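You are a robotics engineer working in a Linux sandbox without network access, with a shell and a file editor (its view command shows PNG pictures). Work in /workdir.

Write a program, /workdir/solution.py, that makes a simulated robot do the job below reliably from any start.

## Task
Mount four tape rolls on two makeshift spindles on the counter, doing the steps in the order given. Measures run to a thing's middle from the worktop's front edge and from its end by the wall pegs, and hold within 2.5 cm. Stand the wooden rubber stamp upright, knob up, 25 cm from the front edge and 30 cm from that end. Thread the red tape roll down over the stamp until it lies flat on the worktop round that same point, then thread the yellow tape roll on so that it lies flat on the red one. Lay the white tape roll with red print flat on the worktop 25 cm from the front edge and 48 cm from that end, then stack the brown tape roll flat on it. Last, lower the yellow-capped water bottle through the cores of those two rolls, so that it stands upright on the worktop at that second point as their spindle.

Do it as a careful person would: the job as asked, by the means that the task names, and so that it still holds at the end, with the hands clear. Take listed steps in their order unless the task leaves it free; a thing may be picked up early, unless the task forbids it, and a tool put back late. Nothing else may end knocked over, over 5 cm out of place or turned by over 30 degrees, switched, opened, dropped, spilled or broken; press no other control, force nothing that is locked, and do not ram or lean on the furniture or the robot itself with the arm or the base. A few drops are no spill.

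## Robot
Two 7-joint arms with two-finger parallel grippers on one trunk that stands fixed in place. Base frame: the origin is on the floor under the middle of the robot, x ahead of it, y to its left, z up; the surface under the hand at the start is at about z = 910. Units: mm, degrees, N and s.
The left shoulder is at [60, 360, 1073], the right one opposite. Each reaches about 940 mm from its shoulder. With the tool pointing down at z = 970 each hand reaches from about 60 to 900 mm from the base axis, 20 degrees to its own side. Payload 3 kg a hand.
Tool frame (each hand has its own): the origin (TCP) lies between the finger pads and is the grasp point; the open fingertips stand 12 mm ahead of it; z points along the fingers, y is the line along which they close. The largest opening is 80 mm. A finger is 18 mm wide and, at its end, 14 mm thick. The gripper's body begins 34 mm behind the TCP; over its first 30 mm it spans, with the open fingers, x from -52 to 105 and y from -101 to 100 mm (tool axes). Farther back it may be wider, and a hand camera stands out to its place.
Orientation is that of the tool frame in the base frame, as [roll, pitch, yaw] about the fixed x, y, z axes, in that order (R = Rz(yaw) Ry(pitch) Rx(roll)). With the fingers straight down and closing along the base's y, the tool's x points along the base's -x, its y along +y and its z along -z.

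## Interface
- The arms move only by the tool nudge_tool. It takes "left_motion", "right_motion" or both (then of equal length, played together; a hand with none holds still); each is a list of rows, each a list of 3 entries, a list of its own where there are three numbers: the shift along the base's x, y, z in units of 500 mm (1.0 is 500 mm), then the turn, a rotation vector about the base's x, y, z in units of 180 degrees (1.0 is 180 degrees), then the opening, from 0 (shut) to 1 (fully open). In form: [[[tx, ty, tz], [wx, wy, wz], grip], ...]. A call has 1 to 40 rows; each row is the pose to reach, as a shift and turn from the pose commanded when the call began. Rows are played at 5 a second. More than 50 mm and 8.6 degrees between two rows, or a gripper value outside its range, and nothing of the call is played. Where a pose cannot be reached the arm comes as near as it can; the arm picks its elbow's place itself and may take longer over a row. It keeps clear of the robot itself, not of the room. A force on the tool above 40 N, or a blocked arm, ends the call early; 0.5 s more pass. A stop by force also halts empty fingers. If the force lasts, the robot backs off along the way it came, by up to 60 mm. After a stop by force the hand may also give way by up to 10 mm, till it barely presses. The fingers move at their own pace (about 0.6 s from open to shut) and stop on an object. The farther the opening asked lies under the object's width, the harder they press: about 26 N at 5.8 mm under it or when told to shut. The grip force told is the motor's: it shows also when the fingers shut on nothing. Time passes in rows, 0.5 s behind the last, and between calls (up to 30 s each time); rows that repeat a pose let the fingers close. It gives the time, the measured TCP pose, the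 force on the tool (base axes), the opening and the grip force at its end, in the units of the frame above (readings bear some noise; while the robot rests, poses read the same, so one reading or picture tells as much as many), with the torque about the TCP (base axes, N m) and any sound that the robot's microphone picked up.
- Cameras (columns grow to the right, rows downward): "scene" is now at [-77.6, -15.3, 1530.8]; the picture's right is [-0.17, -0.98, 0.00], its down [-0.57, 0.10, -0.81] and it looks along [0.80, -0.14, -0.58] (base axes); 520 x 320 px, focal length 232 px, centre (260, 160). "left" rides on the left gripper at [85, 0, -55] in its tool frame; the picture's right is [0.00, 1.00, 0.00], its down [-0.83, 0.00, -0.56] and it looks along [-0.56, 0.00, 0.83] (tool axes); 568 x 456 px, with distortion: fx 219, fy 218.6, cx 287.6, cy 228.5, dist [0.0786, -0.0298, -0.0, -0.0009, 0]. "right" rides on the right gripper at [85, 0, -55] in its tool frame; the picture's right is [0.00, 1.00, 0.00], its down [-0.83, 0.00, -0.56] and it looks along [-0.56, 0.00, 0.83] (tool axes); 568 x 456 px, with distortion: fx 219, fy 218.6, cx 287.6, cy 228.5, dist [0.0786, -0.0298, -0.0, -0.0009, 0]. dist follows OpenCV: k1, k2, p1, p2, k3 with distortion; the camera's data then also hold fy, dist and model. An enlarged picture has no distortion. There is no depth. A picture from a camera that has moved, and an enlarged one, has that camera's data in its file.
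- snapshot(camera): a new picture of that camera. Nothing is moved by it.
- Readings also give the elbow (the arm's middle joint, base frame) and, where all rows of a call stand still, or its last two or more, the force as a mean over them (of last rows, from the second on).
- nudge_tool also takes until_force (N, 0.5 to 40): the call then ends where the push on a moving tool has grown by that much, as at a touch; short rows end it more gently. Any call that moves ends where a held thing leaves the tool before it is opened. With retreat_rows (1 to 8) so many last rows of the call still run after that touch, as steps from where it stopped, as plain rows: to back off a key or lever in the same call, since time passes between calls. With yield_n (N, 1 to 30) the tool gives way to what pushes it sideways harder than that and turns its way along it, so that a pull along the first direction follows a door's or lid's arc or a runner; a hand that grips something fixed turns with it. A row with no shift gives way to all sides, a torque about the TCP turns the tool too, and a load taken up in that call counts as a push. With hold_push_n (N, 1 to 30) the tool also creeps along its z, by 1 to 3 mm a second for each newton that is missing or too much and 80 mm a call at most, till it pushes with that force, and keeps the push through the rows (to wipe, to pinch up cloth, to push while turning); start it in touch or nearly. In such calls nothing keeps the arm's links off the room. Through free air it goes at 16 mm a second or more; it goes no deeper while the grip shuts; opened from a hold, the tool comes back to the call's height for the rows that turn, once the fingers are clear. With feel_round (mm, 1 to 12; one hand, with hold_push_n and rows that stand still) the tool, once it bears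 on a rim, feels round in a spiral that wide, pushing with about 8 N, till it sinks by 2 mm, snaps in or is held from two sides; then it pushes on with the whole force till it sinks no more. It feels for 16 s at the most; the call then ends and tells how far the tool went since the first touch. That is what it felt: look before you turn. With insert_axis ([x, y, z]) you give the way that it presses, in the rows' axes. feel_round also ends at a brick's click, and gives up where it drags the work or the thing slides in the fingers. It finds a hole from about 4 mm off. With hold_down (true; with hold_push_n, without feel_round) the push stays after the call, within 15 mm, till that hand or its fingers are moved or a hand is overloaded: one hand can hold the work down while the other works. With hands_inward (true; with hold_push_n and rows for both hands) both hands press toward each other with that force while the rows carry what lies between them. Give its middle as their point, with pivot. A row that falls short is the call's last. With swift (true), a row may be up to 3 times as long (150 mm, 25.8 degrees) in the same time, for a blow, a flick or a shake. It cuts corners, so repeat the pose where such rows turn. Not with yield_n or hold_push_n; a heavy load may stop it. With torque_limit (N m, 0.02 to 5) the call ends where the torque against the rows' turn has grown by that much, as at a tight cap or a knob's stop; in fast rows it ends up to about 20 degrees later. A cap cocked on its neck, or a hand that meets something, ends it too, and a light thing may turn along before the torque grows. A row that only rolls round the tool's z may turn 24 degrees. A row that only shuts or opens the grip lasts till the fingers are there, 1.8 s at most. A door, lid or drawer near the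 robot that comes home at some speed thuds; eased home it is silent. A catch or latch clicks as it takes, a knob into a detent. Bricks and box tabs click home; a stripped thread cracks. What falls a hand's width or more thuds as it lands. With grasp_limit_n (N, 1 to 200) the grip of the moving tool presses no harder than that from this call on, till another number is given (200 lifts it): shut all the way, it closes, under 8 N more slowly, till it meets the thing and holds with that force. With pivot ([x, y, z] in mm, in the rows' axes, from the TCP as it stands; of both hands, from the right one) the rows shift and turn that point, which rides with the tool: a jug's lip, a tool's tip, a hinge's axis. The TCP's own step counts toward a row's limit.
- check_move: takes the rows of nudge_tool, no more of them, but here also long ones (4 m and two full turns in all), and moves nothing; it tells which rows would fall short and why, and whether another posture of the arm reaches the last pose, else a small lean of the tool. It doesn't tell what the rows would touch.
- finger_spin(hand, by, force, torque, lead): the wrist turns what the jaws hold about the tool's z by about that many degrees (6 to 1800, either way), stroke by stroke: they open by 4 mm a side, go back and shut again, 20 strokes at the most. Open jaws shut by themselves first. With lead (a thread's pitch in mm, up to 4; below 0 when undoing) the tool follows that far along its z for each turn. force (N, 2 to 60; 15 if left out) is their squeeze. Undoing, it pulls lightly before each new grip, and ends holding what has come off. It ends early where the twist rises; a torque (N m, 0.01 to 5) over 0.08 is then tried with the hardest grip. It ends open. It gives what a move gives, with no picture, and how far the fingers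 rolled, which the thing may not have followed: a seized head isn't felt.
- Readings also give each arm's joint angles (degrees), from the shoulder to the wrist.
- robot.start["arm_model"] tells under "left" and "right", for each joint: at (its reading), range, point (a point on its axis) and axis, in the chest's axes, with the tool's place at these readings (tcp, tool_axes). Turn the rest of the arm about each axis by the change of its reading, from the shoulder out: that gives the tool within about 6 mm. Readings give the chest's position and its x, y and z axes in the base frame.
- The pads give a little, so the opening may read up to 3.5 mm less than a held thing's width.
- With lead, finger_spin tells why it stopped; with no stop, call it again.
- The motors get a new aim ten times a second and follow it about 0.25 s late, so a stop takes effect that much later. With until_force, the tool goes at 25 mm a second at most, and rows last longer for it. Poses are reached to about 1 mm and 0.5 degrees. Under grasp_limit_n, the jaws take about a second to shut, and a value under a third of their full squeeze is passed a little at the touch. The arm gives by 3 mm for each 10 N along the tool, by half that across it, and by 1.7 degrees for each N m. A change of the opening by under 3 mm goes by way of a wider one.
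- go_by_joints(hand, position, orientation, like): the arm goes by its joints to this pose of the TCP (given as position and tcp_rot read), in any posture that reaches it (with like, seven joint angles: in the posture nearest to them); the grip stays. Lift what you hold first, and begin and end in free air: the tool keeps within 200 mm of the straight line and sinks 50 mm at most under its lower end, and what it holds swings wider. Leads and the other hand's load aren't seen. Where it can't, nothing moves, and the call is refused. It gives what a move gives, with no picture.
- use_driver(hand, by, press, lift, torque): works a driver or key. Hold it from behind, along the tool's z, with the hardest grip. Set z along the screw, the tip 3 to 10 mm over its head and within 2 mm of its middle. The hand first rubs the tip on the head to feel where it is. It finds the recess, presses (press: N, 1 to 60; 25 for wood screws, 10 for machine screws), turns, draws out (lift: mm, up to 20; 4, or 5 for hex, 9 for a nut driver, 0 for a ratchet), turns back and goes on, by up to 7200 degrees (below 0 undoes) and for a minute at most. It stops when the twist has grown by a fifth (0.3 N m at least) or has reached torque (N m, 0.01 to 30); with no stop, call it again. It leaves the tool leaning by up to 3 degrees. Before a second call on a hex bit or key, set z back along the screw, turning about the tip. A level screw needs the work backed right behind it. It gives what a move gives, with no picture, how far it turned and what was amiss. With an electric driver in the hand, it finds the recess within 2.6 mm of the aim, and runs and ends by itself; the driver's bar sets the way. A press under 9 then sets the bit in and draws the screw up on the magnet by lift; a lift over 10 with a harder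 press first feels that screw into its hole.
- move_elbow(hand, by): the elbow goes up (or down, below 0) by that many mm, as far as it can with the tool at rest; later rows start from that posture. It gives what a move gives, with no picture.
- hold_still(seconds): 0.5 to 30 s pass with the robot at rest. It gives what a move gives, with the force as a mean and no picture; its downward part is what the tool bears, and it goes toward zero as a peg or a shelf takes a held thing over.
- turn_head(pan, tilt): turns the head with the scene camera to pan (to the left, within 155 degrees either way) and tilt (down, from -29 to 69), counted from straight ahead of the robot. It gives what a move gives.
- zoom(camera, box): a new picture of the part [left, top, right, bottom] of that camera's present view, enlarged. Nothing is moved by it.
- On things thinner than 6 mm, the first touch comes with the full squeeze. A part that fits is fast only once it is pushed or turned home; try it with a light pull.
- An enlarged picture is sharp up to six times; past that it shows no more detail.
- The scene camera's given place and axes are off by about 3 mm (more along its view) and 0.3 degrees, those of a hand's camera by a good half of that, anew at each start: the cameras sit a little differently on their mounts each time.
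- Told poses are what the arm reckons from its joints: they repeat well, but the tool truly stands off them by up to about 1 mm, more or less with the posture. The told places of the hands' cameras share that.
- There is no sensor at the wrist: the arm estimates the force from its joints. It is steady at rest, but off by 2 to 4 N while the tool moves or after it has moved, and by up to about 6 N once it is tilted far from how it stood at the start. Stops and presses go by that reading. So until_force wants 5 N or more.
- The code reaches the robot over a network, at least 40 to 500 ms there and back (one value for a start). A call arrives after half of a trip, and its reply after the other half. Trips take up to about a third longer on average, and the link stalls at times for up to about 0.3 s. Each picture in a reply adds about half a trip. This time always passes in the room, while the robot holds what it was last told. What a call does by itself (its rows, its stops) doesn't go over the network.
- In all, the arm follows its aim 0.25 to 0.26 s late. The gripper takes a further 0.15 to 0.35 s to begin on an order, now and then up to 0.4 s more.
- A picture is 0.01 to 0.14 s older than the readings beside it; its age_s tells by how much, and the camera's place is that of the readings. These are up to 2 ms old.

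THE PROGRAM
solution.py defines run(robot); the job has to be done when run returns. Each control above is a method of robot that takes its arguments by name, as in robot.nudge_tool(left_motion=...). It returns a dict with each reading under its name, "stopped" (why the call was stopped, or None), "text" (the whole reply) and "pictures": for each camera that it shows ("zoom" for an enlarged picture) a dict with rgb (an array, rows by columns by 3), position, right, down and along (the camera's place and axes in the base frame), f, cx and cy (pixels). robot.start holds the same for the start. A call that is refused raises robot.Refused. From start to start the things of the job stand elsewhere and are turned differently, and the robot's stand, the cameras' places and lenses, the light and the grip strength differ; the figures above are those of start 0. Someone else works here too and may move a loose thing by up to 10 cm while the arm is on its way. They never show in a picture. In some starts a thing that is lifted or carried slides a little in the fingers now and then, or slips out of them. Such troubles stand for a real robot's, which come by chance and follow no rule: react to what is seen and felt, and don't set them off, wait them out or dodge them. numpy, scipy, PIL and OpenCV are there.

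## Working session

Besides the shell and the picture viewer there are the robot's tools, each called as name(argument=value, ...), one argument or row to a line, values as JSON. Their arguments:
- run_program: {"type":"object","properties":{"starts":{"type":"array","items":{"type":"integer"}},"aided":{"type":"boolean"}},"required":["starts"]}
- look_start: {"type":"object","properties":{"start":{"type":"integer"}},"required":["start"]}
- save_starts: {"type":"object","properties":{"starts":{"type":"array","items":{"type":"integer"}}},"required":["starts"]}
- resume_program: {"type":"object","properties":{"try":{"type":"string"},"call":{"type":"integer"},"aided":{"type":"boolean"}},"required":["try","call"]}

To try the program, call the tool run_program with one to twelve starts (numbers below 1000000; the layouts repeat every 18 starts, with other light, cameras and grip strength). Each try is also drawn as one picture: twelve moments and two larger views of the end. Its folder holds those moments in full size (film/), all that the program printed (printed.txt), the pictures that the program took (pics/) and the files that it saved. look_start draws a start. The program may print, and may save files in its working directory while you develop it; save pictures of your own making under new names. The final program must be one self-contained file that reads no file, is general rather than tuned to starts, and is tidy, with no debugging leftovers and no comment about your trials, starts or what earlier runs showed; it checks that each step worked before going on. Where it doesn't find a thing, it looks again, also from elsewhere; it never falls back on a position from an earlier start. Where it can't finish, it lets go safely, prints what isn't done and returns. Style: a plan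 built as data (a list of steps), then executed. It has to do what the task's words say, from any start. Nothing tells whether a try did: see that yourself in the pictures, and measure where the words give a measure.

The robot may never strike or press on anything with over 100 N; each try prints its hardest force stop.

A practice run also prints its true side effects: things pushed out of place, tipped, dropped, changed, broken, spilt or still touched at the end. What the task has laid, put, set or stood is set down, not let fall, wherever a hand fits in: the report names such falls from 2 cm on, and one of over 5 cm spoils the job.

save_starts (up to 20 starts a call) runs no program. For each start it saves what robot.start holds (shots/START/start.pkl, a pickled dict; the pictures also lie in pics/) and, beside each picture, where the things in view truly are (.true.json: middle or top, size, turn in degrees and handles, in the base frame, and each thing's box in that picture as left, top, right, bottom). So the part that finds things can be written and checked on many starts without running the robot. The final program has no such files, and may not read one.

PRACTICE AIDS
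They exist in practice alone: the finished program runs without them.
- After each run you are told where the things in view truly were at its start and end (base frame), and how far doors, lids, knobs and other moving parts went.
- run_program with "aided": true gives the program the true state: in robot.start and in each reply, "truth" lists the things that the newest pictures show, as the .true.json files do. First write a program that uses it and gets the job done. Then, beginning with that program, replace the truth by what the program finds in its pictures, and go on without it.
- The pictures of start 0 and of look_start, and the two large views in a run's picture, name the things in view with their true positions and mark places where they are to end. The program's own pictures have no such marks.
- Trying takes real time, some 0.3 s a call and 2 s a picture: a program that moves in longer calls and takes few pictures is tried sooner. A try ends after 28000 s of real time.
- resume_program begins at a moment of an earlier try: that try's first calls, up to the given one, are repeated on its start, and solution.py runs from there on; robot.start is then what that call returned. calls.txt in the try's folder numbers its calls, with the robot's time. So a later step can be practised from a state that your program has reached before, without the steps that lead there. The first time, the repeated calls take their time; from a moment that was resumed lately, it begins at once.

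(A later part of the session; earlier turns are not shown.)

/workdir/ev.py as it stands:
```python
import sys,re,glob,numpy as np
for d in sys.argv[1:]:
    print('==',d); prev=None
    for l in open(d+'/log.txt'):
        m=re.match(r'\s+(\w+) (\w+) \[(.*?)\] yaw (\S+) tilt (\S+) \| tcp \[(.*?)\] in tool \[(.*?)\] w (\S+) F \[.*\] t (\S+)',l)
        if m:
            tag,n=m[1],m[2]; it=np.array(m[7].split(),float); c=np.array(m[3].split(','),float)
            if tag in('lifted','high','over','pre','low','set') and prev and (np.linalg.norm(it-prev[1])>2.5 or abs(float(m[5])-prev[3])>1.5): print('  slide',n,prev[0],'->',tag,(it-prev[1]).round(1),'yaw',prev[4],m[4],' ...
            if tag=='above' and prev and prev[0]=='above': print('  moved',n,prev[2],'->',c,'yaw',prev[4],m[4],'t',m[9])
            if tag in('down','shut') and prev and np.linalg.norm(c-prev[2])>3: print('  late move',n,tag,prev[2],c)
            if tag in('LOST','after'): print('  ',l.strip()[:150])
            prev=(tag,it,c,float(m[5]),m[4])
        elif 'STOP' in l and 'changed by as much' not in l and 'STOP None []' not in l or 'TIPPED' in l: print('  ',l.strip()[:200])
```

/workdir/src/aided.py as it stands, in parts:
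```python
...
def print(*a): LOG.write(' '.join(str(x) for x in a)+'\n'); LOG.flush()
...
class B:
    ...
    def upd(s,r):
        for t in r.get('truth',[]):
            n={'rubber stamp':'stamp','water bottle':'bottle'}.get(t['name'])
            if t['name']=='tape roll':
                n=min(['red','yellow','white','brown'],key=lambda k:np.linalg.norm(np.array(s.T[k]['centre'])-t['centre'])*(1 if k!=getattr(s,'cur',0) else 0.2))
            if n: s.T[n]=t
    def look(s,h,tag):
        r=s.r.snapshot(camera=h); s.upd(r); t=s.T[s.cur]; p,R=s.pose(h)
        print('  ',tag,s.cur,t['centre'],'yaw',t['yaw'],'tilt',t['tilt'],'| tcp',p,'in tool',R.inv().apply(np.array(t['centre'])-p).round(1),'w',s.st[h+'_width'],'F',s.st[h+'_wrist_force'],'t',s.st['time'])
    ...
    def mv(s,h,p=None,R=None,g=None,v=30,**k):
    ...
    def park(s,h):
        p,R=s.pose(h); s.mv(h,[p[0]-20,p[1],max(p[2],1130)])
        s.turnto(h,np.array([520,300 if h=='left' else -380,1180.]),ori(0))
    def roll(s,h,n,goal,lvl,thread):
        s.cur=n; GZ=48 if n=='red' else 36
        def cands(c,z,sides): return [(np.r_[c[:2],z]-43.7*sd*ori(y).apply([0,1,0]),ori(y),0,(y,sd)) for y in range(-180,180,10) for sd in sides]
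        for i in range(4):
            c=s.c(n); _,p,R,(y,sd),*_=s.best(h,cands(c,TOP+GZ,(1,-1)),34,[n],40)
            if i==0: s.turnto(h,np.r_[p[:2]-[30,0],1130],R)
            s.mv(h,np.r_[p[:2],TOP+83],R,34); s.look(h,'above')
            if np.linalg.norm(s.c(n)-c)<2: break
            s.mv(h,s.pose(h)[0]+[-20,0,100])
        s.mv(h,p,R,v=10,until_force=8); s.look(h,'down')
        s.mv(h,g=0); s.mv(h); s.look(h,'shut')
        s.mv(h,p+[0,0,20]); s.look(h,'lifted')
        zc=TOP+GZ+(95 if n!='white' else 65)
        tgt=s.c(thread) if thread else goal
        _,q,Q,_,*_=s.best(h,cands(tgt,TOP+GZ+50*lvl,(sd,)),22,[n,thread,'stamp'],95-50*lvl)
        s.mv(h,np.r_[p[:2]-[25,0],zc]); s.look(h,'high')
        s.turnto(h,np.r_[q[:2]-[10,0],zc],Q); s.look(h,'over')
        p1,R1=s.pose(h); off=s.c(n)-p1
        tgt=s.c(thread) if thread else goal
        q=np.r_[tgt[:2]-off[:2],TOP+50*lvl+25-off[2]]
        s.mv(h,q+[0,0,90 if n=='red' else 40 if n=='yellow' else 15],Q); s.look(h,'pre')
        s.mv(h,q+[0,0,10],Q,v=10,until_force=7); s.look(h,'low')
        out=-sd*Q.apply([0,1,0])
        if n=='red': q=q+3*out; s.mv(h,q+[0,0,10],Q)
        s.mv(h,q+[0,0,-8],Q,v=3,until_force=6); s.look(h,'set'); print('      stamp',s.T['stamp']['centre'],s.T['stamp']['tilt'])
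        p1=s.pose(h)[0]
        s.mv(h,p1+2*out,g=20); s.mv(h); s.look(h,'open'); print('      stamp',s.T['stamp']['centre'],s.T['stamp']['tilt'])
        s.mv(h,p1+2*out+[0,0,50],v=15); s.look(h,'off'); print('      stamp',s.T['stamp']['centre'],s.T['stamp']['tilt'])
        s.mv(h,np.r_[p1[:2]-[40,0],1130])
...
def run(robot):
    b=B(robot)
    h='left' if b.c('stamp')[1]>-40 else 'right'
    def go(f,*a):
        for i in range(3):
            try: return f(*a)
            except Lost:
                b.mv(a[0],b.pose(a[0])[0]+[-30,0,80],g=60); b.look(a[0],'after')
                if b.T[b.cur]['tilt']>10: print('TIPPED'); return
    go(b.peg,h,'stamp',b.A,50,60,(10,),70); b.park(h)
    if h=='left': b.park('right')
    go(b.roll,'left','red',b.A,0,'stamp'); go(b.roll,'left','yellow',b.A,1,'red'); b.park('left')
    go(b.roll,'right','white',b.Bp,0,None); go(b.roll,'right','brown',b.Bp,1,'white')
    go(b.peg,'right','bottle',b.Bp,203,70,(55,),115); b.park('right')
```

```bash
cd /workdir; sed -i "s/            if n: s.T\[n\]=t/            if n and t['centre'][2]<1300 and t['centre'][0]<1000: s.T[n]=t/" src/aided.py; cp src/aided.py solution.py; ls runs/007_start1/pics | sed -n 5,14p; ls runs/007_start1/pics | wc -l; du -sh runs; df -h /workdir | tail -1; grep -A13 'above bottle' runs/007_start0/log.txt | cut -c1-170; grep -A8 'low red' runs/007_start1/log.txt | cut -c1-170
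```

```text
000_scene.json
000_scene.png
003_left.json
003_left.png
006_left.json
006_left.png
009_left.json
009_left.png
011_left.json
011_left.png
138
223M	runs
/dev/vda        252G  1.6G   80G   2% /
   above bottle [830.0, -156.0, 1016.0] yaw -180.0 tilt 0 | tcp [ 798.  -173.8 1139.2] in tool [ 79.2  -0.7 101.2] w 69.4 F [-2.6, 0.7, 1.1] t 168.5
   down bottle [830.0, -156.0, 1016.0] yaw -180.0 tilt 0 | tcp [ 830.1 -156.  1113. ] in tool [79.8  0.1 55.1] w 69.4 F [-3.6, 0.9, 2.1] t 171.5
   shut bottle [830.0, -156.0, 1017.0] yaw -180.0 tilt 0 | tcp [ 830.3 -156.5 1113. ] in tool [79.   0.8 54.5] w 30.7 F [-3.3, 1.1, 2.1] t 174.8
   lifted bottle [829.0, -156.0, 1036.0] yaw -180.0 tilt 1 | tcp [ 829.7 -156.4 1132.7] in tool [79.6  0.7 54.9] w 30.7 F [-3.0, 1.2, -2.6] t 176.2
   plan right (30, 55) reach 183 q7 -15 clear 63
   high bottle [809.0, -155.0, 1131.0] yaw -180.0 tilt 1 | tcp [ 810.5 -155.6 1228. ] in tool [80.2  1.2 54.5] w 30.7 F [-2.3, 1.8, -3.9] t 178.2
   over bottle [727.0, -131.0, 1132.0] yaw 180.0 tilt 1 | tcp [ 728.7 -130.9 1229. ] in tool [80.3  1.  54.4] w 30.7 F [-2.6, 1.3, -3.0] t 180.0
   pre bottle [729.0, -130.0, 1131.0] yaw -180.0 tilt 1 | tcp [ 731.1 -130.7 1227.3] in tool [79.8  1.5 53.9] w 30.7 F [-3.1, 2.0, -2.7] t 181.4
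   low bottle [728.0, -130.0, 1026.0] yaw -179.0 tilt 1 | tcp [ 730.2 -131.1 1122.1] in tool [79.6  1.9 53.9] w 30.7 F [-2.7, 0.4, -3.5] t 186.9
     STOP stopped in row 6 (right hand): the force on the tool changed by as much as  [] err [-0.5  0.   8. ] F [-2.8, 0.8, -3.0]
   set bottle [727.0, -131.0, 1017.0] yaw -179.0 tilt 1 | tcp [ 730.2 -130.9 1113.5] in tool [80.8  1.4 52.9] w 30.7 F [-2.8, 0.8, -3.0] t 189.1
   open bottle [726.0, -132.0, 1016.0] yaw -178.0 tilt 0 | tcp [ 730.4 -130.8 1113.5] in tool [82.5  1.  52.2] w 69.4 F [-2.7, 1.3, 0.3] t 192.0
   off bottle [726.0, -132.0, 1016.0] yaw -178.0 tilt 0 | tcp [ 695.2 -151.8 1141.8] in tool [ 82.4   1.6 101.8] w 69.4 F [-2.5, 1.1, 1.2] t 193.6
   low red [780.0, 0.0, 947.0] yaw -79.0 tilt 0 | tcp [742.5  20.7 969.7] in tool [ -0.8 -42.8  22.7] w 13.5 F [0.0, -0.1, -3.2] t 58.9
     STOP stopped in row 7 (left hand): the force on the tool changed by as much as w [] err [0.5 0.2 7.3] F [1.0, 0.5, -0.2]
   set red [778.0, 2.0, 935.0] yaw -79.0 tilt 0 | tcp [740.   22.6 958.4] in tool [ -1.1 -43.2  23.4] w 13.5 F [1.0, 0.5, -0.2] t 62.2
      stamp [780.0, 0.0, 949.0] 0
   open red [779.0, 2.0, 935.0] yaw -79.0 tilt 0 | tcp [738.   24.  958.5] in tool [ -1.4 -46.5  23.5] w 20.5 F [0.7, 0.3, 0.1] t 65.1
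      stamp [782.0, -2.0, 949.0] 0
   off red [779.0, 2.0, 935.0] yaw -79.0 tilt 0 | tcp [ 738.1   24.1 1008.2] in tool [ -1.2 -46.3  73.3] w 20.5 F [1.5, -0.6, -1.9] t 67.0
      stamp [782.0, -2.0, 949.0] 0
   plan left (-90, 1) reach 25 q7 -75 clear 62
```

run_program(
  starts=[6,7,8,9,10,11,12,13],
  aided=true,
)

```text
start 6: the program ran to its end; ended at 179 s after 161 calls; force stops 0; side effects: none; picture: runs/008_start6/film.png
truly, at the start (base frame, mm): rubber stamp middle [524.0, -45.0, 949.0], turned 180.0 degrees; service counter worktop top [788.0, -700.0, 910.0], turned -90.0 degrees; tape roll middle [600.0, 181.0, 935.0], turned 180.0 degrees; tape roll middle [789.0, 231.0, 935.0], turned -23.0 degrees; tape roll middle [624.0, -237.0, 935.0], turned -155.0 degrees; tape roll middle [780.0, -307.0, 935.0], turned 180.0 degrees; water bottle middle [852.0, -191.0, 1016.0], turned -119.0 degrees; lid middle [852.0, -191.0, 1120.0], turned -119.0 degrees
truly, at the end (base frame, mm): rubber stamp middle [732.0, 102.0, 949.0], turned 169.0 degrees; service counter worktop top [788.0, -700.0, 910.0], turned -90.0 degrees; tape roll middle [730.0, 96.0, 935.0], turned -178.0 degrees; tape roll middle [730.0, 95.0, 985.0], turned -35.0 degrees; tape roll middle [731.0, -80.0, 935.0], turned -176.0 degrees; tape roll middle [729.0, -80.0, 985.0], turned 170.0 degrees; water bottle middle [728.0, -82.0, 1016.0], turned -111.0 degrees; lid middle [728.0, -82.0, 1120.0], turned -111.0 degrees; microfibre cloth middle [629.0, -652.0, 913.0], its own corners [[500.0, -511.0, 913.0], [487.0, -771.0, 913.0], [750.0, -787.0, 913.0], [763.0, -527.0, 913.0]], 100% lying open
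truly, parts that move: kitchen scale tare button slides from 0 (shut) to 2 (open) mm: -0 at the start, -0 to -0 on the way, -0 at the end; top left service counter drawer slides from 0 (shut) to 475 (open) mm: 0 at the start, 0 to 0 on the way, 0 at the end; second left service counter drawer slides from 0 (shut) to 475 (open) mm: 0 at the start, 0 to 0 on the way, 0 at the end; socket switch turns from -7 (shut) to 7 (open) degrees: -7 at the start, -7 to -7 on the way, -7 at the end; second socket switch turns from -7 (shut) to 7 (open) degrees: 7 at the start, 7 to 7 on the way, 7 at the end

start 7: the program ran to its end; ended at 165 s after 161 calls; force stops 0; side effects: none; picture: runs/008_start7/film.png
truly, at the start (base frame, mm): rubber stamp middle [646.0, -92.0, 949.0], turned -180.0 degrees; service counter worktop top [788.0, -750.0, 910.0], turned -90.0 degrees; tape roll middle [601.0, 170.0, 935.0], turned -175.0 degrees; tape roll middle [750.0, 166.0, 935.0], turned 180.0 degrees; tape roll middle [570.0, -264.0, 935.0], turned 38.0 degrees; tape roll middle [746.0, -334.0, 935.0], turned 87.0 degrees; water bottle middle [875.0, -173.0, 1016.0], turned 150.0 degrees; lid middle [875.0, -173.0, 1120.0], turned 150.0 degrees
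truly, at the end (base frame, mm): rubber stamp middle [729.0, 49.0, 949.0], turned -170.0 degrees; service counter worktop top [788.0, -750.0, 910.0], turned -90.0 degrees; tape roll middle [728.0, 47.0, 935.0], turned 172.0 degrees; tape roll middle [729.0, 47.0, 985.0], turned -159.0 degrees; tape roll middle [730.0, -130.0, 935.0], turned 38.0 degrees; tape roll middle [730.0, -130.0, 985.0], turned 108.0 degrees; water bottle middle [729.0, -129.0, 1016.0], turned 151.0 degrees; lid middle [729.0, -129.0, 1120.0], turned 151.0 degrees; microfibre cloth middle [629.0, -702.0, 913.0], its own corners [[501.0, -561.0, 913.0], [488.0, -820.0, 913.0], [750.0, -837.0, 913.0], [763.0, -577.0, 913.0]], 100% lying open
truly, parts that move: kitchen scale tare button slides from 0 (shut) to 2 (open) mm: -0 at the start, -0 to -0 on the way, -0 at the end; top left service counter drawer slides from 0 (shut) to 475 (open) mm: 0 at the start, 0 to 0 on the way, 0 at the end; second left service counter drawer slides from 0 (shut) to 475 (open) mm: 0 at the start, 0 to 0 on the way, 0 at the end; socket switch turns from -7 (shut) to 7 (open) degrees: -7 at the start, -7 to -7 on the way, -7 at the end; second socket switch turns from -7 (shut) to 7 (open) degrees: 7 at the start, 7 to 7 on the way, 7 at the end

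start 8: the program ran to its end; ended at 210 s after 162 calls; force stops 0; side effects: none; picture: runs/008_start8/film.png
truly, at the start (base frame, mm): rubber stamp middle [561.0, -193.0, 949.0], turned -180.0 degrees; service counter worktop top [838.0, -800.0, 910.0], turned -90.0 degrees; tape roll middle [643.0, 119.0, 935.0], turned 34.0 degrees; tape roll middle [833.0, 167.0, 935.0], turned 130.0 degrees; tape roll middle [650.0, -313.0, 935.0], turned 180.0 degrees; tape roll middle [804.0, -344.0, 935.0], turned -91.0 degrees; water bottle middle [922.0, -227.0, 1016.0], turned 6.0 degrees; lid middle [922.0, -227.0, 1120.0], turned 6.0 degrees
truly, at the end (base frame, mm): rubber stamp middle [781.0, 0.0, 949.0], turned 169.0 degrees; service counter worktop top [838.0, -800.0, 910.0], turned -90.0 degrees; tape roll middle [778.0, 1.0, 935.0], turned 135.0 degrees; tape roll middle [779.0, 1.0, 985.0], turned 90.0 degrees; tape roll middle [779.0, -180.0, 935.0], turned 129.0 degrees; tape roll middle [778.0, -180.0, 985.0], turned -91.0 degrees; water bottle middle [776.0, -178.0, 1016.0], turned 15.0 degrees; lid middle [776.0, -178.0, 1120.0], turned 15.0 degrees
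truly, parts that move: kitchen scale tare button slides from 0 (shut) to 2 (open) mm: -0 at the start, -0 to -0 on the way, -0 at the end; top left service counter drawer slides from 0 (shut) to 475 (open) mm: 0 at the start, 0 to 0 on the way, 0 at the end; second left service counter drawer slides from 0 (shut) to 475 (open) mm: 0 at the start, 0 to 0 on the way, 0 at the end; socket switch turns from -7 (shut) to 7 (open) degrees: -7 at the start, -7 to -7 on the way, -7 at the end; second socket switch turns from -7 (shut) to 7 (open) degrees: 7 at the start, 7 to 7 on the way, 7 at the end

start 9: the program ran to its end; ended at 166 s after 154 calls; force stops 0; side effects: stamp tipped; stock red doesn't lie flat; stock yellow doesn't lie flat; picture: runs/008_start9/film.png
truly, at the start (base frame, mm): rubber stamp middle [687.0, -95.0, 949.0], turned -180.0 degrees; service counter worktop top [788.0, -750.0, 910.0], turned -90.0 degrees; tape roll middle [594.0, 260.0, 935.0], turned 123.0 degrees; tape roll middle [742.0, 225.0, 935.0], turned 74.0 degrees; tape roll middle [630.0, -207.0, 935.0], turned -3.0 degrees; tape roll middle [754.0, -272.0, 935.0], turned 85.0 degrees; water bottle middle [830.0, -158.0, 1016.0], turned -180.0 degrees; lid middle [830.0, -158.0, 1120.0], turned -180.0 degrees; kitchen scale tare button middle [842.0, 17.0, 929.0], slid to -0.0 (shut 0.0, open 2.0)
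truly, at the end (base frame, mm): rubber stamp middle [792.0, -37.0, 932.0], turned -48.0 degrees; service counter worktop top [788.0, -750.0, 910.0], turned -90.0 degrees; tape roll middle [764.0, -13.0, 951.0], turned -161.0 degrees; tape roll middle [639.0, 44.0, 960.0], turned 57.0 degrees; tape roll middle [730.0, -130.0, 935.0], turned 77.0 degrees; tape roll middle [729.0, -130.0, 985.0], turned 45.0 degrees; water bottle middle [726.0, -131.0, 1016.0], turned -178.0 degrees; lid middle [726.0, -131.0, 1120.0], turned -178.0 degrees; microfibre cloth middle [629.0, -702.0, 913.0], its own corners [[501.0, -561.0, 913.0], [488.0, -820.0, 913.0], [750.0, -837.0, 913.0], [763.0, -577.0, 913.0]], 100% lying open
truly, parts that move: kitchen scale tare button slides from 0 (shut) to 2 (open) mm: -0 at the start, -0 to -0 on the way, -0 at the end; top left service counter drawer slides from 0 (shut) to 475 (open) mm: 0 at the start, 0 to 0 on the way, 0 at the end; second left service counter drawer slides from 0 (shut) to 475 (open) mm: 0 at the start, 0 to 0 on the way, 0 at the end; socket switch turns from -7 (shut) to 7 (open) degrees: -7 at the start, -7 to -7 on the way, -7 at the end; second socket switch turns from -7 (shut) to 7 (open) degrees: 7 at the start, 7 to 7 on the way, 7 at the end

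start 10: the program ran to its end; ended at 189 s after 161 calls; force stops 0; side effects: none; picture: runs/008_start10/film.png
truly, at the start (base frame, mm): rubber stamp middle [713.0, -115.0, 949.0], turned 180.0 degrees; service counter worktop top [788.0, -750.0, 910.0], turned -90.0 degrees; tape roll middle [661.0, 227.0, 935.0], turned 40.0 degrees; tape roll middle [817.0, 225.0, 935.0], turned 15.0 degrees; tape roll middle [636.0, -268.0, 935.0], turned -129.0 degrees; tape roll middle [801.0, -325.0, 935.0], turned -9.0 degrees; water bottle middle [896.0, -209.0, 1016.0], turned 59.0 degrees; lid middle [896.0, -209.0, 1120.0], turned 59.0 degrees
truly, at the end (base frame, mm): rubber stamp middle [732.0, 47.0, 949.0], turned -170.0 degrees; service counter worktop top [788.0, -750.0, 910.0], turned -90.0 degrees; tape roll middle [732.0, 51.0, 935.0], turned 40.0 degrees; tape roll middle [733.0, 51.0, 985.0], turned -25.0 degrees; tape roll middle [730.0, -128.0, 935.0], turned -118.0 degrees; tape roll middle [729.0, -129.0, 985.0], turned 6.0 degrees; water bottle middle [729.0, -130.0, 1016.0], turned 69.0 degrees; lid middle [729.0, -130.0, 1120.0], turned 69.0 degrees; microfibre cloth middle [629.0, -702.0, 913.0], its own corners [[500.0, -561.0, 913.0], [487.0, -821.0, 913.0], [750.0, -837.0, 913.0], [763.0, -577.0, 913.0]], 100% lying open
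truly, parts that move: kitchen scale tare button slides from 0 (shut) to 2 (open) mm: -0 at the start, -0 to -0 on the way, -0 at the end; top left service counter drawer slides from 0 (shut) to 475 (open) mm: 0 at the start, 0 to 0 on the way, 0 at the end; second left service counter drawer slides from 0 (shut) to 475 (open) mm: 0 at the start, 0 to 0 on the way, 0 at the end; socket switch turns from -7 (shut) to 7 (open) degrees: -7 at the start, -7 to -7 on the way, -7 at the end; second socket switch turns from -7 (shut) to 7 (open) degrees: 7 at the start, 7 to 7 on the way, 7 at the end

start 11: the program ran to its end; ended at 192 s after 158 calls; force stops 0; side effects: stamp tipped; stock red doesn't lie flat; picture: runs/008_start11/film.png
truly, at the start (base frame, mm): rubber stamp middle [767.0, -36.0, 949.0], turned -180.0 degrees; service counter worktop top [788.0, -750.0, 910.0], turned -90.0 degrees; tape roll middle [609.0, 174.0, 935.0], turned 41.0 degrees; tape roll middle [760.0, 211.0, 935.0], turned 165.0 degrees; tape roll middle [642.0, -241.0, 935.0], turned 179.0 degrees; tape roll middle [796.0, -311.0, 935.0], turned -49.0 degrees; water bottle middle [871.0, -168.0, 1016.0], turned -45.0 degrees; lid middle [871.0, -168.0, 1120.0], turned -45.0 degrees; microfibre cloth middle [629.0, -702.0, 913.0], its own corners [[501.0, -561.0, 913.0], [488.0, -820.0, 913.0], [750.0, -837.0, 913.0], [763.0, -577.0, 913.0]], 100% lying open; kitchen scale tare button middle [842.0, -6.0, 929.0], slid to -0.0 (shut 0.0, open 2.0)
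truly, at the end (base frame, mm): rubber stamp middle [784.0, 8.0, 933.0], turned -71.0 degrees; service counter worktop top [788.0, -750.0, 910.0], turned -90.0 degrees; tape roll middle [771.0, 24.0, 951.0], turned -33.0 degrees; tape roll middle [689.0, 108.0, 935.0], turned -156.0 degrees; tape roll middle [727.0, -127.0, 935.0], turned 139.0 degrees; tape roll middle [725.0, -125.0, 985.0], turned -29.0 degrees; water bottle middle [726.0, -124.0, 1016.0], turned -45.0 degrees; lid middle [726.0, -124.0, 1120.0], turned -45.0 degrees; microfibre cloth middle [629.0, -702.0, 913.0], its own corners [[501.0, -561.0, 913.0], [488.0, -820.0, 913.0], [750.0, -837.0, 913.0], [763.0, -577.0, 913.0]], 100% lying open
truly, parts that move: kitchen scale tare button slides from 0 (shut) to 2 (open) mm: -0 at the start, -0 to -0 on the way, -0 at the end; top left service counter drawer slides from 0 (shut) to 475 (open) mm: 0 at the start, 0 to 0 on the way, 0 at the end; second left service counter drawer slides from 0 (shut) to 475 (open) mm: 0 at the start, 0 to 0 on the way, 0 at the end; socket switch turns from -7 (shut) to 7 (open) degrees: -7 at the start, -7 to -7 on the way, -7 at the end; second socket switch turns from -7 (shut) to 7 (open) degrees: 7 at the start, 7 to 7 on the way, 7 at the end

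start 12: the program ran to its end; ended at 170 s after 162 calls; force stops 0; side effects: none; picture: runs/008_start12/film.png
truly, at the start (base frame, mm): rubber stamp middle [691.0, -258.0, 949.0], turned -180.0 degrees; service counter worktop top [788.0, -750.0, 910.0], turned -90.0 degrees; tape roll middle [573.0, 146.0, 935.0], turned -105.0 degrees; tape roll middle [720.0, 195.0, 935.0], turned -73.0 degrees; tape roll middle [570.0, -287.0, 935.0], turned 180.0 degrees; tape roll middle [726.0, -344.0, 935.0], turned 87.0 degrees; water bottle middle [858.0, -168.0, 1016.0], turned -176.0 degrees; kitchen scale tare button middle [842.0, -49.0, 929.0], slid to -0.0 (shut 0.0, open 2.0)
truly, at the end (base frame, mm): rubber stamp middle [729.0, 50.0, 949.0], turned 101.0 degrees; service counter worktop top [788.0, -750.0, 910.0], turned -90.0 degrees; tape roll middle [733.0, 52.0, 935.0], turned -96.0 degrees; tape roll middle [733.0, 53.0, 985.0], turned -84.0 degrees; tape roll middle [730.0, -130.0, 935.0], turned -169.0 degrees; tape roll middle [730.0, -131.0, 985.0], turned 87.0 degrees; water bottle middle [728.0, -131.0, 1016.0], turned -177.0 degrees; lid middle [728.0, -131.0, 1120.0], turned -177.0 degrees; microfibre cloth middle [629.0, -702.0, 913.0], its own corners [[501.0, -561.0, 913.0], [488.0, -820.0, 913.0], [750.0, -837.0, 913.0], [763.0, -577.0, 913.0]], 100% lying open
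truly, parts that move: kitchen scale tare button slides from 0 (shut) to 2 (open) mm: -0 at the start, -0 to -0 on the way, -0 at the end; top left service counter drawer slides from 0 (shut) to 475 (open) mm: 0 at the start, 0 to 0 on the way, 0 at the end; second left service counter drawer slides from 0 (shut) to 475 (open) mm: 0 at the start, 0 to 0 on the way, 0 at the end; socket switch turns from -7 (shut) to 7 (open) degrees: -7 at the start, -7 to -7 on the way, -7 at the end; second socket switch turns from -7 (shut) to 7 (open) degrees: 7 at the start, 7 to 7 on the way, 7 at the end

start 13: the program crashed; ended at 12 s after 10 calls; force stops 0; side effects: stamp is still touched; picture: runs/008_start13/film.png
truly, at the start (base frame, mm): rubber stamp middle [551.0, -41.0, 949.0], turned 180.0 degrees; service counter worktop top [838.0, -700.0, 910.0], turned -90.0 degrees; tape roll middle [643.0, 286.0, 935.0], turned -89.0 degrees; tape roll middle [834.0, 305.0, 935.0], turned 106.0 degrees; tape roll middle [634.0, -228.0, 935.0], turned -69.0 degrees; tape roll middle [819.0, -264.0, 935.0], turned 68.0 degrees; water bottle middle [927.0, -120.0, 1016.0], turned 162.0 degrees; lid middle [927.0, -120.0, 1120.0], turned 162.0 degrees
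truly, at the end (base frame, mm): rubber stamp middle [550.0, -41.0, 970.0], turned -180.0 degrees; service counter worktop top [838.0, -700.0, 910.0], turned -90.0 degrees; tape roll middle [643.0, 286.0, 935.0], turned -89.0 degrees; tape roll middle [834.0, 305.0, 935.0], turned 106.0 degrees; tape roll middle [634.0, -228.0, 935.0], turned -69.0 degrees; tape roll middle [819.0, -264.0, 935.0], turned 68.0 degrees; water bottle middle [927.0, -120.0, 1016.0], turned 162.0 degrees; top left service counter drawer middle [775.0, 71.0, 778.0], slid to 0.0 (shut 0.0, open 475.0); kitchen scale tare button middle [940.0, 25.0, 929.0], slid to -0.0 (shut 0.0, open 2.0); lid middle [927.0, -120.0, 1120.0], turned 162.0 degrees; second left service counter drawer middle [775.0, 71.0, 634.0], slid to 0.0 (shut 0.0, open 475.0)
truly, parts that move: top left service counter drawer slides from 0 (shut) to 475 (open) mm: 0 at the start, 0 to 0 on the way, 0 at the end; kitchen scale tare button slides from 0 (shut) to 2 (open) mm: -0 at the start, -0 to -0 on the way, -0 at the end; second left service counter drawer slides from 0 (shut) to 475 (open) mm: 0 at the start, 0 to 0 on the way, 0 at the end
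Traceback (most recent call last):
  File "solution.py", line 144, in run
    go(b.peg,h,'stamp',b.A,50,60,(10,),70); b.park(h)
    ~~^^^^^^^^^^^^^^^^^^^^^^^^^^^^^^^^^^^^
  File "solution.py", line 140, in go
    try: return f(*a)
                ~^^^^
  File "solution.py", line 125, in peg
    _,q,Q,_,*_=s.best(h,cands(tgt,[t]),w,[n],up)
               ~~~~~~^^^^^^^^^^^^^^^^^^^^^^^^^^^
  File "solution.py", line 72, in best
    b=min(out,key=lambda o:o[0]); print('   plan',h,b[3],'reach %.0f q7 %.0f clear %.0f'%b[4:]); return b
ValueError: min() iterable argument is empty
```

```bash
cd /workdir; python3 ev.py runs/008_start*; for s in 9 11; do echo; grep -v 'plan\|      stamp' runs/008_start$s/log.txt | sed -n 1,24p | cut -c1-150; done
```

```text
== runs/008_start10
  slide brown high -> over [ 0. -1.  2.] yaw -8.0 6.0 tilt 2 w 12.4 t 142.5
== runs/008_start11
  slide stamp high -> over [-9.3 21.3 61. ] yaw -180.0 143.0 tilt 47 w 8.8 t 16.6
   STOP stopped in row 1 (left hand): the held thing left the tool; the commanded p [] err [ 28.9   4.  -59. ] F [-1.4, -1.2, 1.3]
   LOST stamp [783.0, 24.0, 932.0] yaw -34.0 tilt 108 | tcp [ 729.7   49.6 1030.3] in tool [-39.4  14.1 106.8] w 0.0 F [-1.4, -0.8, 1.4] t 20.5
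   after stamp [783.0, 24.0, 932.0] yaw -34.0 tilt 108 | tcp [ 699.7   49.5 1110.5] in tool [-48.1  33.1 189.9] w 59.7 F [-0.4, 1.4, 1.2] t 22.7
   TIPPED
== runs/008_start12
== runs/008_start13
== runs/008_start6
  slide white over -> pre [0.2 1.4 0.6] yaw -176.0 -176.0 tilt 3 w 13.1 t 109.8
  slide bottle pre -> low [ 1.5 -0.7 -1.9] yaw -110.0 -110.0 tilt 2 w 30.6 t 168.1
== runs/008_start7
== runs/008_start8
== runs/008_start9
   LOST stamp [787.0, 28.0, 941.0] yaw -175.0 tilt 90 | tcp [ 730.    50.  1029.5] in tool [ -3.7 -57.8  90.6] w 0.0 F [0.2, -2.5, -2.2] t 16.4
   STOP stopped in row 1 (right hand): the held thing left the tool; the commanded  [] err [ 30.   0. -80.] F [0.0, -2.4, -2.1]
   after stamp [787.0, 28.0, 941.0] yaw -175.0 tilt 90 | tcp [ 730.    50.  1029.5] in tool [ -3.7 -57.8  90.6] w 0.0 F [0.0, -2.4, -2.1] t 17.4
   TIPPED
  slide red high -> over [-1.1  0.8  4.6] yaw 123.0 -152.0 tilt 1 w 12.8 t 39.1
  slide red low -> set [  9.7  -0.6 -11.7] yaw -152.0 -160.0 tilt 37 w 13.9 t 45.4

   above stamp [687.0, -95.0, 949.0] yaw -180.0 tilt 0 | tcp [ 679.9  -99.8 1003.5] in tool [ 1.1 -0.8 55.2] w 60.1 F [-1.1, -2.9, -0.2] t 4.4
   down stamp [687.0, -95.0, 949.0] yaw -180.0 tilt 0 | tcp [687.6 -95.3 960.5] in tool [ 2.2  0.6 11.3] w 60.1 F [-0.7, -1.6, -2.9] t 7.0
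   shut stamp [688.0, -96.0, 949.0] yaw 180.0 tilt 0 | tcp [687.6 -95.4 960.4] in tool [ 2.  -0.7 11.2] w 27.7 F [-0.6, -2.1, -1.9] t 9.4
   lifted stamp [687.0, -96.0, 969.0] yaw 180.0 tilt 0 | tcp [686.7 -95.3 980.3] in tool [ 2.2 -0.7 11.1] w 27.7 F [-1.5, -0.3, -3.5] t 10.5
   high stamp [667.0, -95.0, 1018.0] yaw 180.0 tilt 0 | tcp [ 667.1  -94.7 1030.1] in tool [ 2.3 -0.2 11.9] w 27.7 F [-0.2, -1.8, -1.9] t 11.8
   LOST stamp [787.0, 28.0, 941.0] yaw -175.0 tilt 90 | tcp [ 730.    50.  1029.5] in tool [ -3.7 -57.8  90.6] w 0.0 F [0.2, -2.5, -2.2] t 16.4
     now {'name': 'rubber stamp', 'centre': [787.0, 28.0, 941.0], 'size': [62.0, 32.0, 78.0], 'yaw': -175.0, 'tilt': 90, 'foot_top_z': [910.0, 972.0],
     STOP stopped in row 1 (right hand): the held thing left the tool; the commanded  [] err [ 30.   0. -80.] F [0.0, -2.4, -2.1]
   after stamp [787.0, 28.0, 941.0] yaw -175.0 tilt 90 | tcp [ 730.    50.  1029.5] in tool [ -3.7 -57.8  90.6] w 0.0 F [0.0, -2.4, -2.1] t 17.4
TIPPED
   above red [594.0, 260.0, 935.0] yaw 123.0 tilt 0 | tcp [616.1 297.4 992.2] in tool [  0.8 -43.7  57. ] w 33.4 F [-1.1, 0.3, 1.6] t 27.4
   down red [594.0, 260.0, 935.0] yaw 123.0 tilt 0 | tcp [615.3 297.7 958.7] in tool [ -0.4 -43.4  23.5] w 33.4 F [-1.5, -0.2, 0.9] t 29.6
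   shut red [594.0, 260.0, 935.0] yaw 123.0 tilt 0 | tcp [615.3 297.7 958.7] in tool [ -0.4 -43.4  23.5] w 13.4 F [-1.0, 0.2, 0.8] t 32.2
   lifted red [595.0, 260.0, 955.0] yaw 123.0 tilt 0 | tcp [616.  297.7 977.9] in tool [ -0.7 -43.1  23.1] w 13.4 F [-0.8, 0.1, -1.0] t 33.3
   high red [569.0, 260.0, 1030.0] yaw 123.0 tilt 0 | tcp [ 591.2  297.8 1053.1] in tool [  0.3 -43.8  23.3] w 13.4 F [-0.8, 0.6, -1.0] t 34.8
   over red [776.0, 29.0, 1025.0] yaw -152.0 tilt 1 | tcp [ 738.4   49.9 1052.9] in tool [ -0.8 -43.   27.9] w 12.8 F [-1.2, -0.5, -0.8] t 39.1
   pre red [787.0, 29.0, 1024.0] yaw -151.0 tilt 1 | tcp [ 749.6   49.7 1053. ] in tool [ -0.9 -42.8  28.9] w 12.8 F [-0.5, 0.0, -2.2] t 40.3
     STOP stopped in row 5 (left hand): the force on the tool changed by as much as w [] err [ 0.2  0.  51.9] F [-1.3, -0.1, 2.0]
   low red [787.0, 28.0, 996.0] yaw -152.0 tilt 1 | tcp [ 749.6   48.9 1024.8] in tool [ -0.8 -42.9  28.7] w 12.8 F [-1.3, -0.1, 2.0] t 42.6
     STOP None [] err [ 1.8 -1.2 12.9] F [-5.1, 2.3, 18.4]
     STOP stopped in row 5 (left hand): the force on the tool changed by as much as w [] err [ 2.3 -1.5 30.8] F [-1.1, -0.3, 2.8]
   set red [783.0, 19.0, 971.0] yaw -160.0 tilt 37 | tcp [749.1  48.9 985.7] in tool [  8.9 -43.5  17. ] w 13.9 F [-1.1, -0.3, 2.8] t 45.4
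   open red [761.0, -11.0, 951.0] yaw -161.0 tilt 20 | tcp [747.6  50.2 984.6] in tool [ 46.4 -40.5  35.5] w 19.8 F [-0.5, 0.4, 1.6] t 47.9
   off red [761.0, -11.0, 951.0] yaw -161.0 tilt 20 | tcp [ 746.4   50.1 1035.6] in tool [ 45.7 -39.1  86.5] w 19.8 F [-0.5, 0.4, -0.3] t 49.6

   above stamp [767.0, -36.0, 949.0] yaw -180.0 tilt 0 | tcp [ 760.5  -31.9 1003.4] in tool [ 2.  -0.4 54.9] w 60.0 F [-0.2, 0.1, 1.3] t 5.2
   down stamp [767.0, -36.0, 949.0] yaw -180.0 tilt 0 | tcp [766.9 -35.7 960.1] in tool [ 1.7 -0.2 11. ] w 60.0 F [0.1, 0.2, 2.2] t 8.1
   shut stamp [767.0, -35.0, 949.0] yaw -180.0 tilt 0 | tcp [766.6 -36.1 960.5] in tool [ 2.2  1.1 11.3] w 28.5 F [-0.2, 0.1, 1.6] t 11.6
   lifted stamp [767.0, -35.0, 968.0] yaw -180.0 tilt 0 | tcp [767.  -36.3 979.6] in tool [ 2.7  1.1 11.3] w 28.5 F [1.0, -0.1, 1.3] t 13.1
   high stamp [748.0, -35.0, 1018.0] yaw -180.0 tilt 0 | tcp [ 747.7  -35.6 1029.9] in tool [ 2.1  0.6 11.7] w 28.5 F [1.0, 0.0, -0.4] t 14.7
   over stamp [759.0, 54.0, 960.0] yaw 143.0 tilt 47 | tcp [ 729.7   49.6 1030.3] in tool [-7.2 21.9 72.7] w 8.8 F [-0.1, -1.6, 0.6] t 16.6
     STOP stopped in row 1 (left hand): the held thing left the tool; the commanded p [] err [ 28.9   4.  -59. ] F [-1.4, -1.2, 1.3]
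   LOST stamp [783.0, 24.0, 932.0] yaw -34.0 tilt 108 | tcp [ 729.7   49.6 1030.3] in tool [-39.4  14.1 106.8] w 0.0 F [-1.4, -0.8, 1.4] t 20.5
     now {'name': 'rubber stamp', 'centre': [783.0, 24.0, 932.0], 'size': [62.0, 32.0, 78.0], 'yaw': -34.0, 'tilt': 108, 'foot_top_z': [891.0, 974.0],
   after stamp [783.0, 24.0, 932.0] yaw -34.0 tilt 108 | tcp [ 699.7   49.5 1110.5] in tool [-48.1  33.1 189.9] w 59.7 F [-0.4, 1.4, 1.2] t 22.7
TIPPED
   above red [609.0, 174.0, 935.0] yaw 41.0 tilt 0 | tcp [580.8 141.  993.2] in tool [-0.5 43.5 58.1] w 33.7 F [1.3, 0.1, 3.6] t 34.3
   down red [609.0, 174.0, 935.0] yaw 41.0 tilt 0 | tcp [580.7 140.3 958.7] in tool [-0.2 44.  23.6] w 33.7 F [0.5, -0.7, 1.5] t 36.9
   shut red [609.0, 175.0, 935.0] yaw 42.0 tilt 0 | tcp [580.7 140.4 958.4] in tool [ 0.8 44.7 23.3] w 12.9 F [0.3, -0.1, 0.6] t 39.9
   lifted red [608.0, 175.0, 955.0] yaw 42.0 tilt 0 | tcp [580.2 140.5 978.1] in tool [ 1.2 44.3 23.1] w 12.9 F [0.3, 0.9, -3.0] t 41.3
   high red [584.0, 175.0, 1030.0] yaw 42.0 tilt 0 | tcp [ 556.2  140.4 1053.2] in tool [ 1.3 44.4 23.2] w 12.9 F [0.0, 0.6, -0.6] t 43.2
   over red [773.0, 26.0, 1029.0] yaw -27.0 tilt 0 | tcp [ 732.2   39.2 1052.5] in tool [ 1.3 42.8 23.6] w 12.9 F [-0.4, 1.2, -0.2] t 47.0
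   pre red [783.0, 24.0, 1025.0] yaw -28.0 tilt 0 | tcp [ 742.1   37.2 1048.3] in tool [ 1.7 42.9 23.3] w 12.9 F [-1.7, 0.1, -2.2] t 48.5
     STOP stopped in row 8 (left hand): the force on the tool changed by as much as w [] err [-0.2 -0.2 16.3] F [0.4, -0.6, 1.5]
   low red [783.0, 24.0, 961.0] yaw -28.0 tilt 0 | tcp [742.   37.  984.8] in tool [ 1.9 43.  23.8] w 12.9 F [0.4, -0.6, 1.5] t 52.7
     STOP None [] err [ 1.5 -1.5 15.8] F [-0.8, 1.4, 22.1]
     STOP stopped in row 4 (left hand): the force on the tool changed by as much as w [] err [ 2.7 -1.6 33.7] F [0.3, 0.1, 1.7]
   set red [784.0, 23.0, 961.0] yaw -28.0 tilt 1 | tcp [742.1  36.6 984.2] in tool [ 1.8 43.5 24.2] w 12.9 F [0.3, 0.1, 1.7] t 55.8
   open red [770.0, 28.0, 951.0] yaw -27.0 tilt 20 | tcp [739.9  37.7 983.3] in tool [ 1.5 30.9 33. ] w 19.9 F [0.0, -0.6, 2.1] t 58.8
```

```bash
cd /workdir; python3 - <<'E'
import glob,cv2,numpy as np
rows=[]
for s in (9,11):
    fs=[f for f in sorted(glob.glob(f'runs/008_start{s}/pics/*.png')) if not f.split('/')[-1].startswith('000') and 'scene' not in f][3:7]
    print(fs)
    rows.append(np.hstack([cv2.resize(cv2.imread(f),None,fx=.75,fy=.75,interpolation=cv2.INTER_AREA) for f in fs]))
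cv2.imwrite('pics/o.png',np.vstack(rows))
E
```

```text
['runs/008_start9/pics/011_right.png', 'runs/008_start9/pics/013_right.png', 'runs/008_start9/pics/017_right.png', 'runs/008_start9/pics/020_right.png']
['runs/008_start11/pics/012_left.png', 'runs/008_start11/pics/014_left.png', 'runs/008_start11/pics/017_left.png', 'runs/008_start11/pics/020_left.png']
```

View /workdir/pics/o.png

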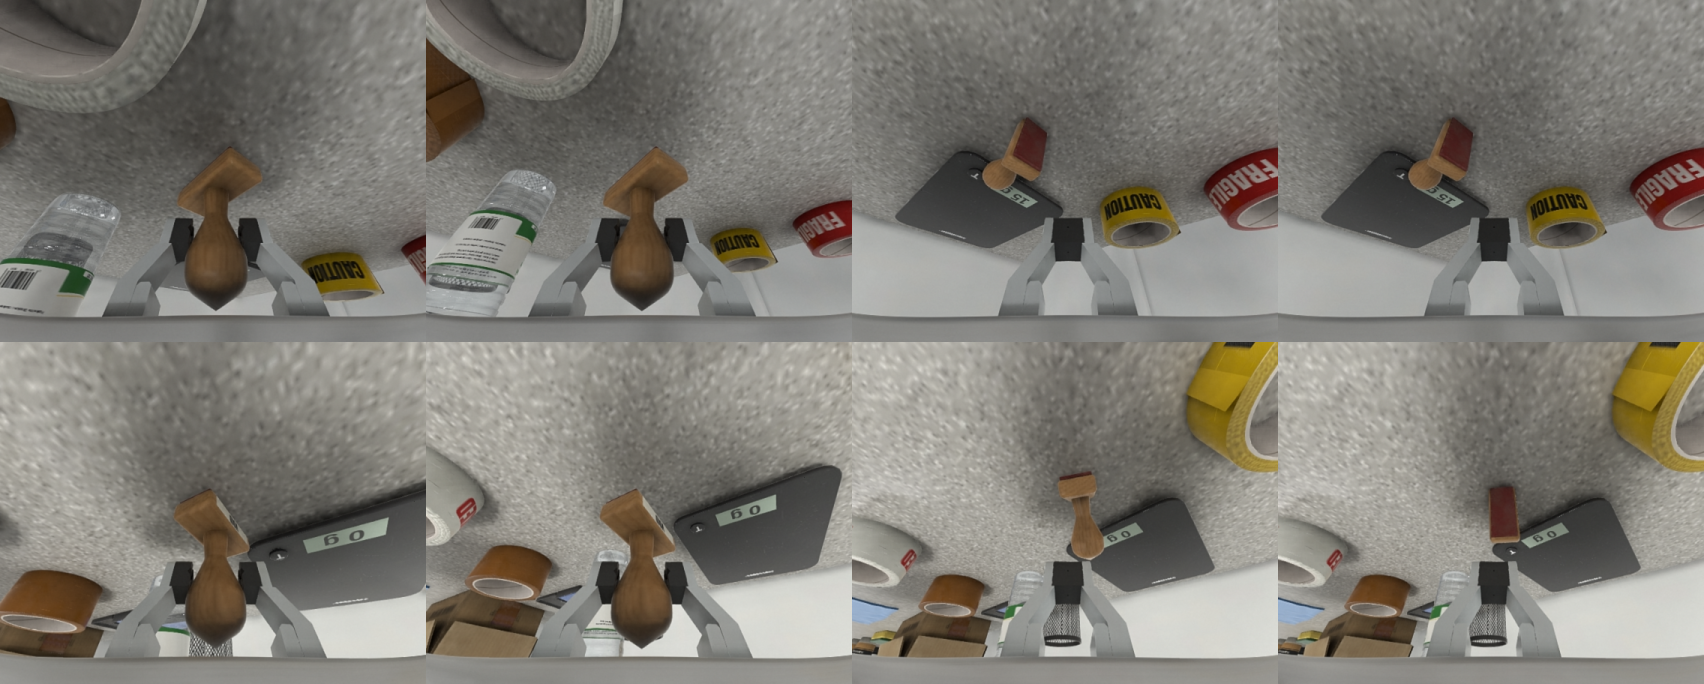

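```bash
cd /workdir; python3 - <<'E'
s=open('src/aided.py').read()
s=s.replace("s.mv(h,g=0); s.mv(h); s.look(h,'shut')\n        s.mv(h,p+[0,0,20]); s.look(h,'lifted')\n        tgt","s.mv(h,g=26 if n=='stamp' else 0); s.mv(h); s.look(h,'shut'); print('grip',s.st[h+'_gripper_force'])\n        s.mv(h,p+[0,0,20]); s.look(h,'lifted')\n        tgt")
s=s.replace("    if h=='left': b.park('right')","    return")
open('solution.py','w').write(s)
E
```

```text
(no output)
```

run_program(
  starts=[9,11],
  aided=true,
)

```text
start 9: the program ran to its end; ended at 31 s after 27 calls; force stops 0; side effects: none; picture: runs/009_start9/film.png
truly, at the start (base frame, mm): rubber stamp middle [687.0, -95.0, 949.0], turned -180.0 degrees; service counter worktop top [788.0, -750.0, 910.0], turned -90.0 degrees; tape roll middle [594.0, 260.0, 935.0], turned 123.0 degrees; tape roll middle [742.0, 225.0, 935.0], turned 74.0 degrees; tape roll middle [630.0, -207.0, 935.0], turned -3.0 degrees; tape roll middle [754.0, -272.0, 935.0], turned 85.0 degrees; water bottle middle [830.0, -158.0, 1016.0], turned -180.0 degrees; lid middle [830.0, -158.0, 1120.0], turned -180.0 degrees; kitchen scale tare button middle [842.0, 17.0, 929.0], slid to -0.0 (shut 0.0, open 2.0)
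truly, at the end (base frame, mm): rubber stamp middle [730.0, 50.0, 949.0], turned -171.0 degrees; service counter worktop top [788.0, -750.0, 910.0], turned -90.0 degrees; tape roll middle [594.0, 260.0, 935.0], turned 123.0 degrees; tape roll middle [742.0, 225.0, 935.0], turned 74.0 degrees; tape roll middle [630.0, -207.0, 935.0], turned -3.0 degrees; tape roll middle [754.0, -272.0, 935.0], turned 85.0 degrees; water bottle middle [830.0, -158.0, 1016.0], turned -180.0 degrees; lid middle [830.0, -158.0, 1120.0], turned -180.0 degrees; microfibre cloth middle [629.0, -702.0, 913.0], its own corners [[501.0, -561.0, 913.0], [488.0, -820.0, 913.0], [750.0, -837.0, 913.0], [763.0, -577.0, 913.0]], 100% lying open; kitchen scale tare button middle [842.0, 17.0, 929.0], slid to -0.0 (shut 0.0, open 2.0)
truly, parts that move: kitchen scale tare button slides from 0 (shut) to 2 (open) mm: -0 at the start, -0 to -0 on the way, -0 at the end; top left service counter drawer slides from 0 (shut) to 475 (open) mm: 0 at the start, 0 to 0 on the way, 0 at the end; second left service counter drawer slides from 0 (shut) to 475 (open) mm: 0 at the start, 0 to 0 on the way, 0 at the end

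start 11: the program ran to its end; ended at 34 s after 27 calls; force stops 0; side effects: none; picture: runs/009_start11/film.png
truly, at the start (base frame, mm): rubber stamp middle [767.0, -36.0, 949.0], turned -180.0 degrees; service counter worktop top [788.0, -750.0, 910.0], turned -90.0 degrees; tape roll middle [609.0, 174.0, 935.0], turned 41.0 degrees; tape roll middle [760.0, 211.0, 935.0], turned 165.0 degrees; tape roll middle [642.0, -241.0, 935.0], turned 179.0 degrees; tape roll middle [796.0, -311.0, 935.0], turned -49.0 degrees; water bottle middle [871.0, -168.0, 1016.0], turned -45.0 degrees; lid middle [871.0, -168.0, 1120.0], turned -45.0 degrees; microfibre cloth middle [629.0, -702.0, 913.0], its own corners [[501.0, -561.0, 913.0], [488.0, -820.0, 913.0], [750.0, -837.0, 913.0], [763.0, -577.0, 913.0]], 100% lying open; kitchen scale tare button middle [842.0, -6.0, 929.0], slid to -0.0 (shut 0.0, open 2.0)
truly, at the end (base frame, mm): rubber stamp middle [730.0, 51.0, 949.0], turned 170.0 degrees; service counter worktop top [788.0, -750.0, 910.0], turned -90.0 degrees; tape roll middle [609.0, 174.0, 935.0], turned 41.0 degrees; tape roll middle [760.0, 211.0, 935.0], turned 165.0 degrees; tape roll middle [642.0, -241.0, 935.0], turned 179.0 degrees; tape roll middle [796.0, -311.0, 935.0], turned -49.0 degrees; water bottle middle [871.0, -168.0, 1016.0], turned -45.0 degrees; lid middle [871.0, -168.0, 1120.0], turned -45.0 degrees; microfibre cloth middle [629.0, -702.0, 913.0], its own corners [[501.0, -561.0, 913.0], [488.0, -820.0, 913.0], [750.0, -837.0, 913.0], [763.0, -577.0, 913.0]], 100% lying open
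truly, parts that move: kitchen scale tare button slides from 0 (shut) to 2 (open) mm: -0 at the start, -0 to -0 on the way, -0 at the end; top left service counter drawer slides from 0 (shut) to 475 (open) mm: 0 at the start, 0 to 0 on the way, 0 at the end; second left service counter drawer slides from 0 (shut) to 475 (open) mm: 0 at the start, 0 to 0 on the way, 0 at the end
```

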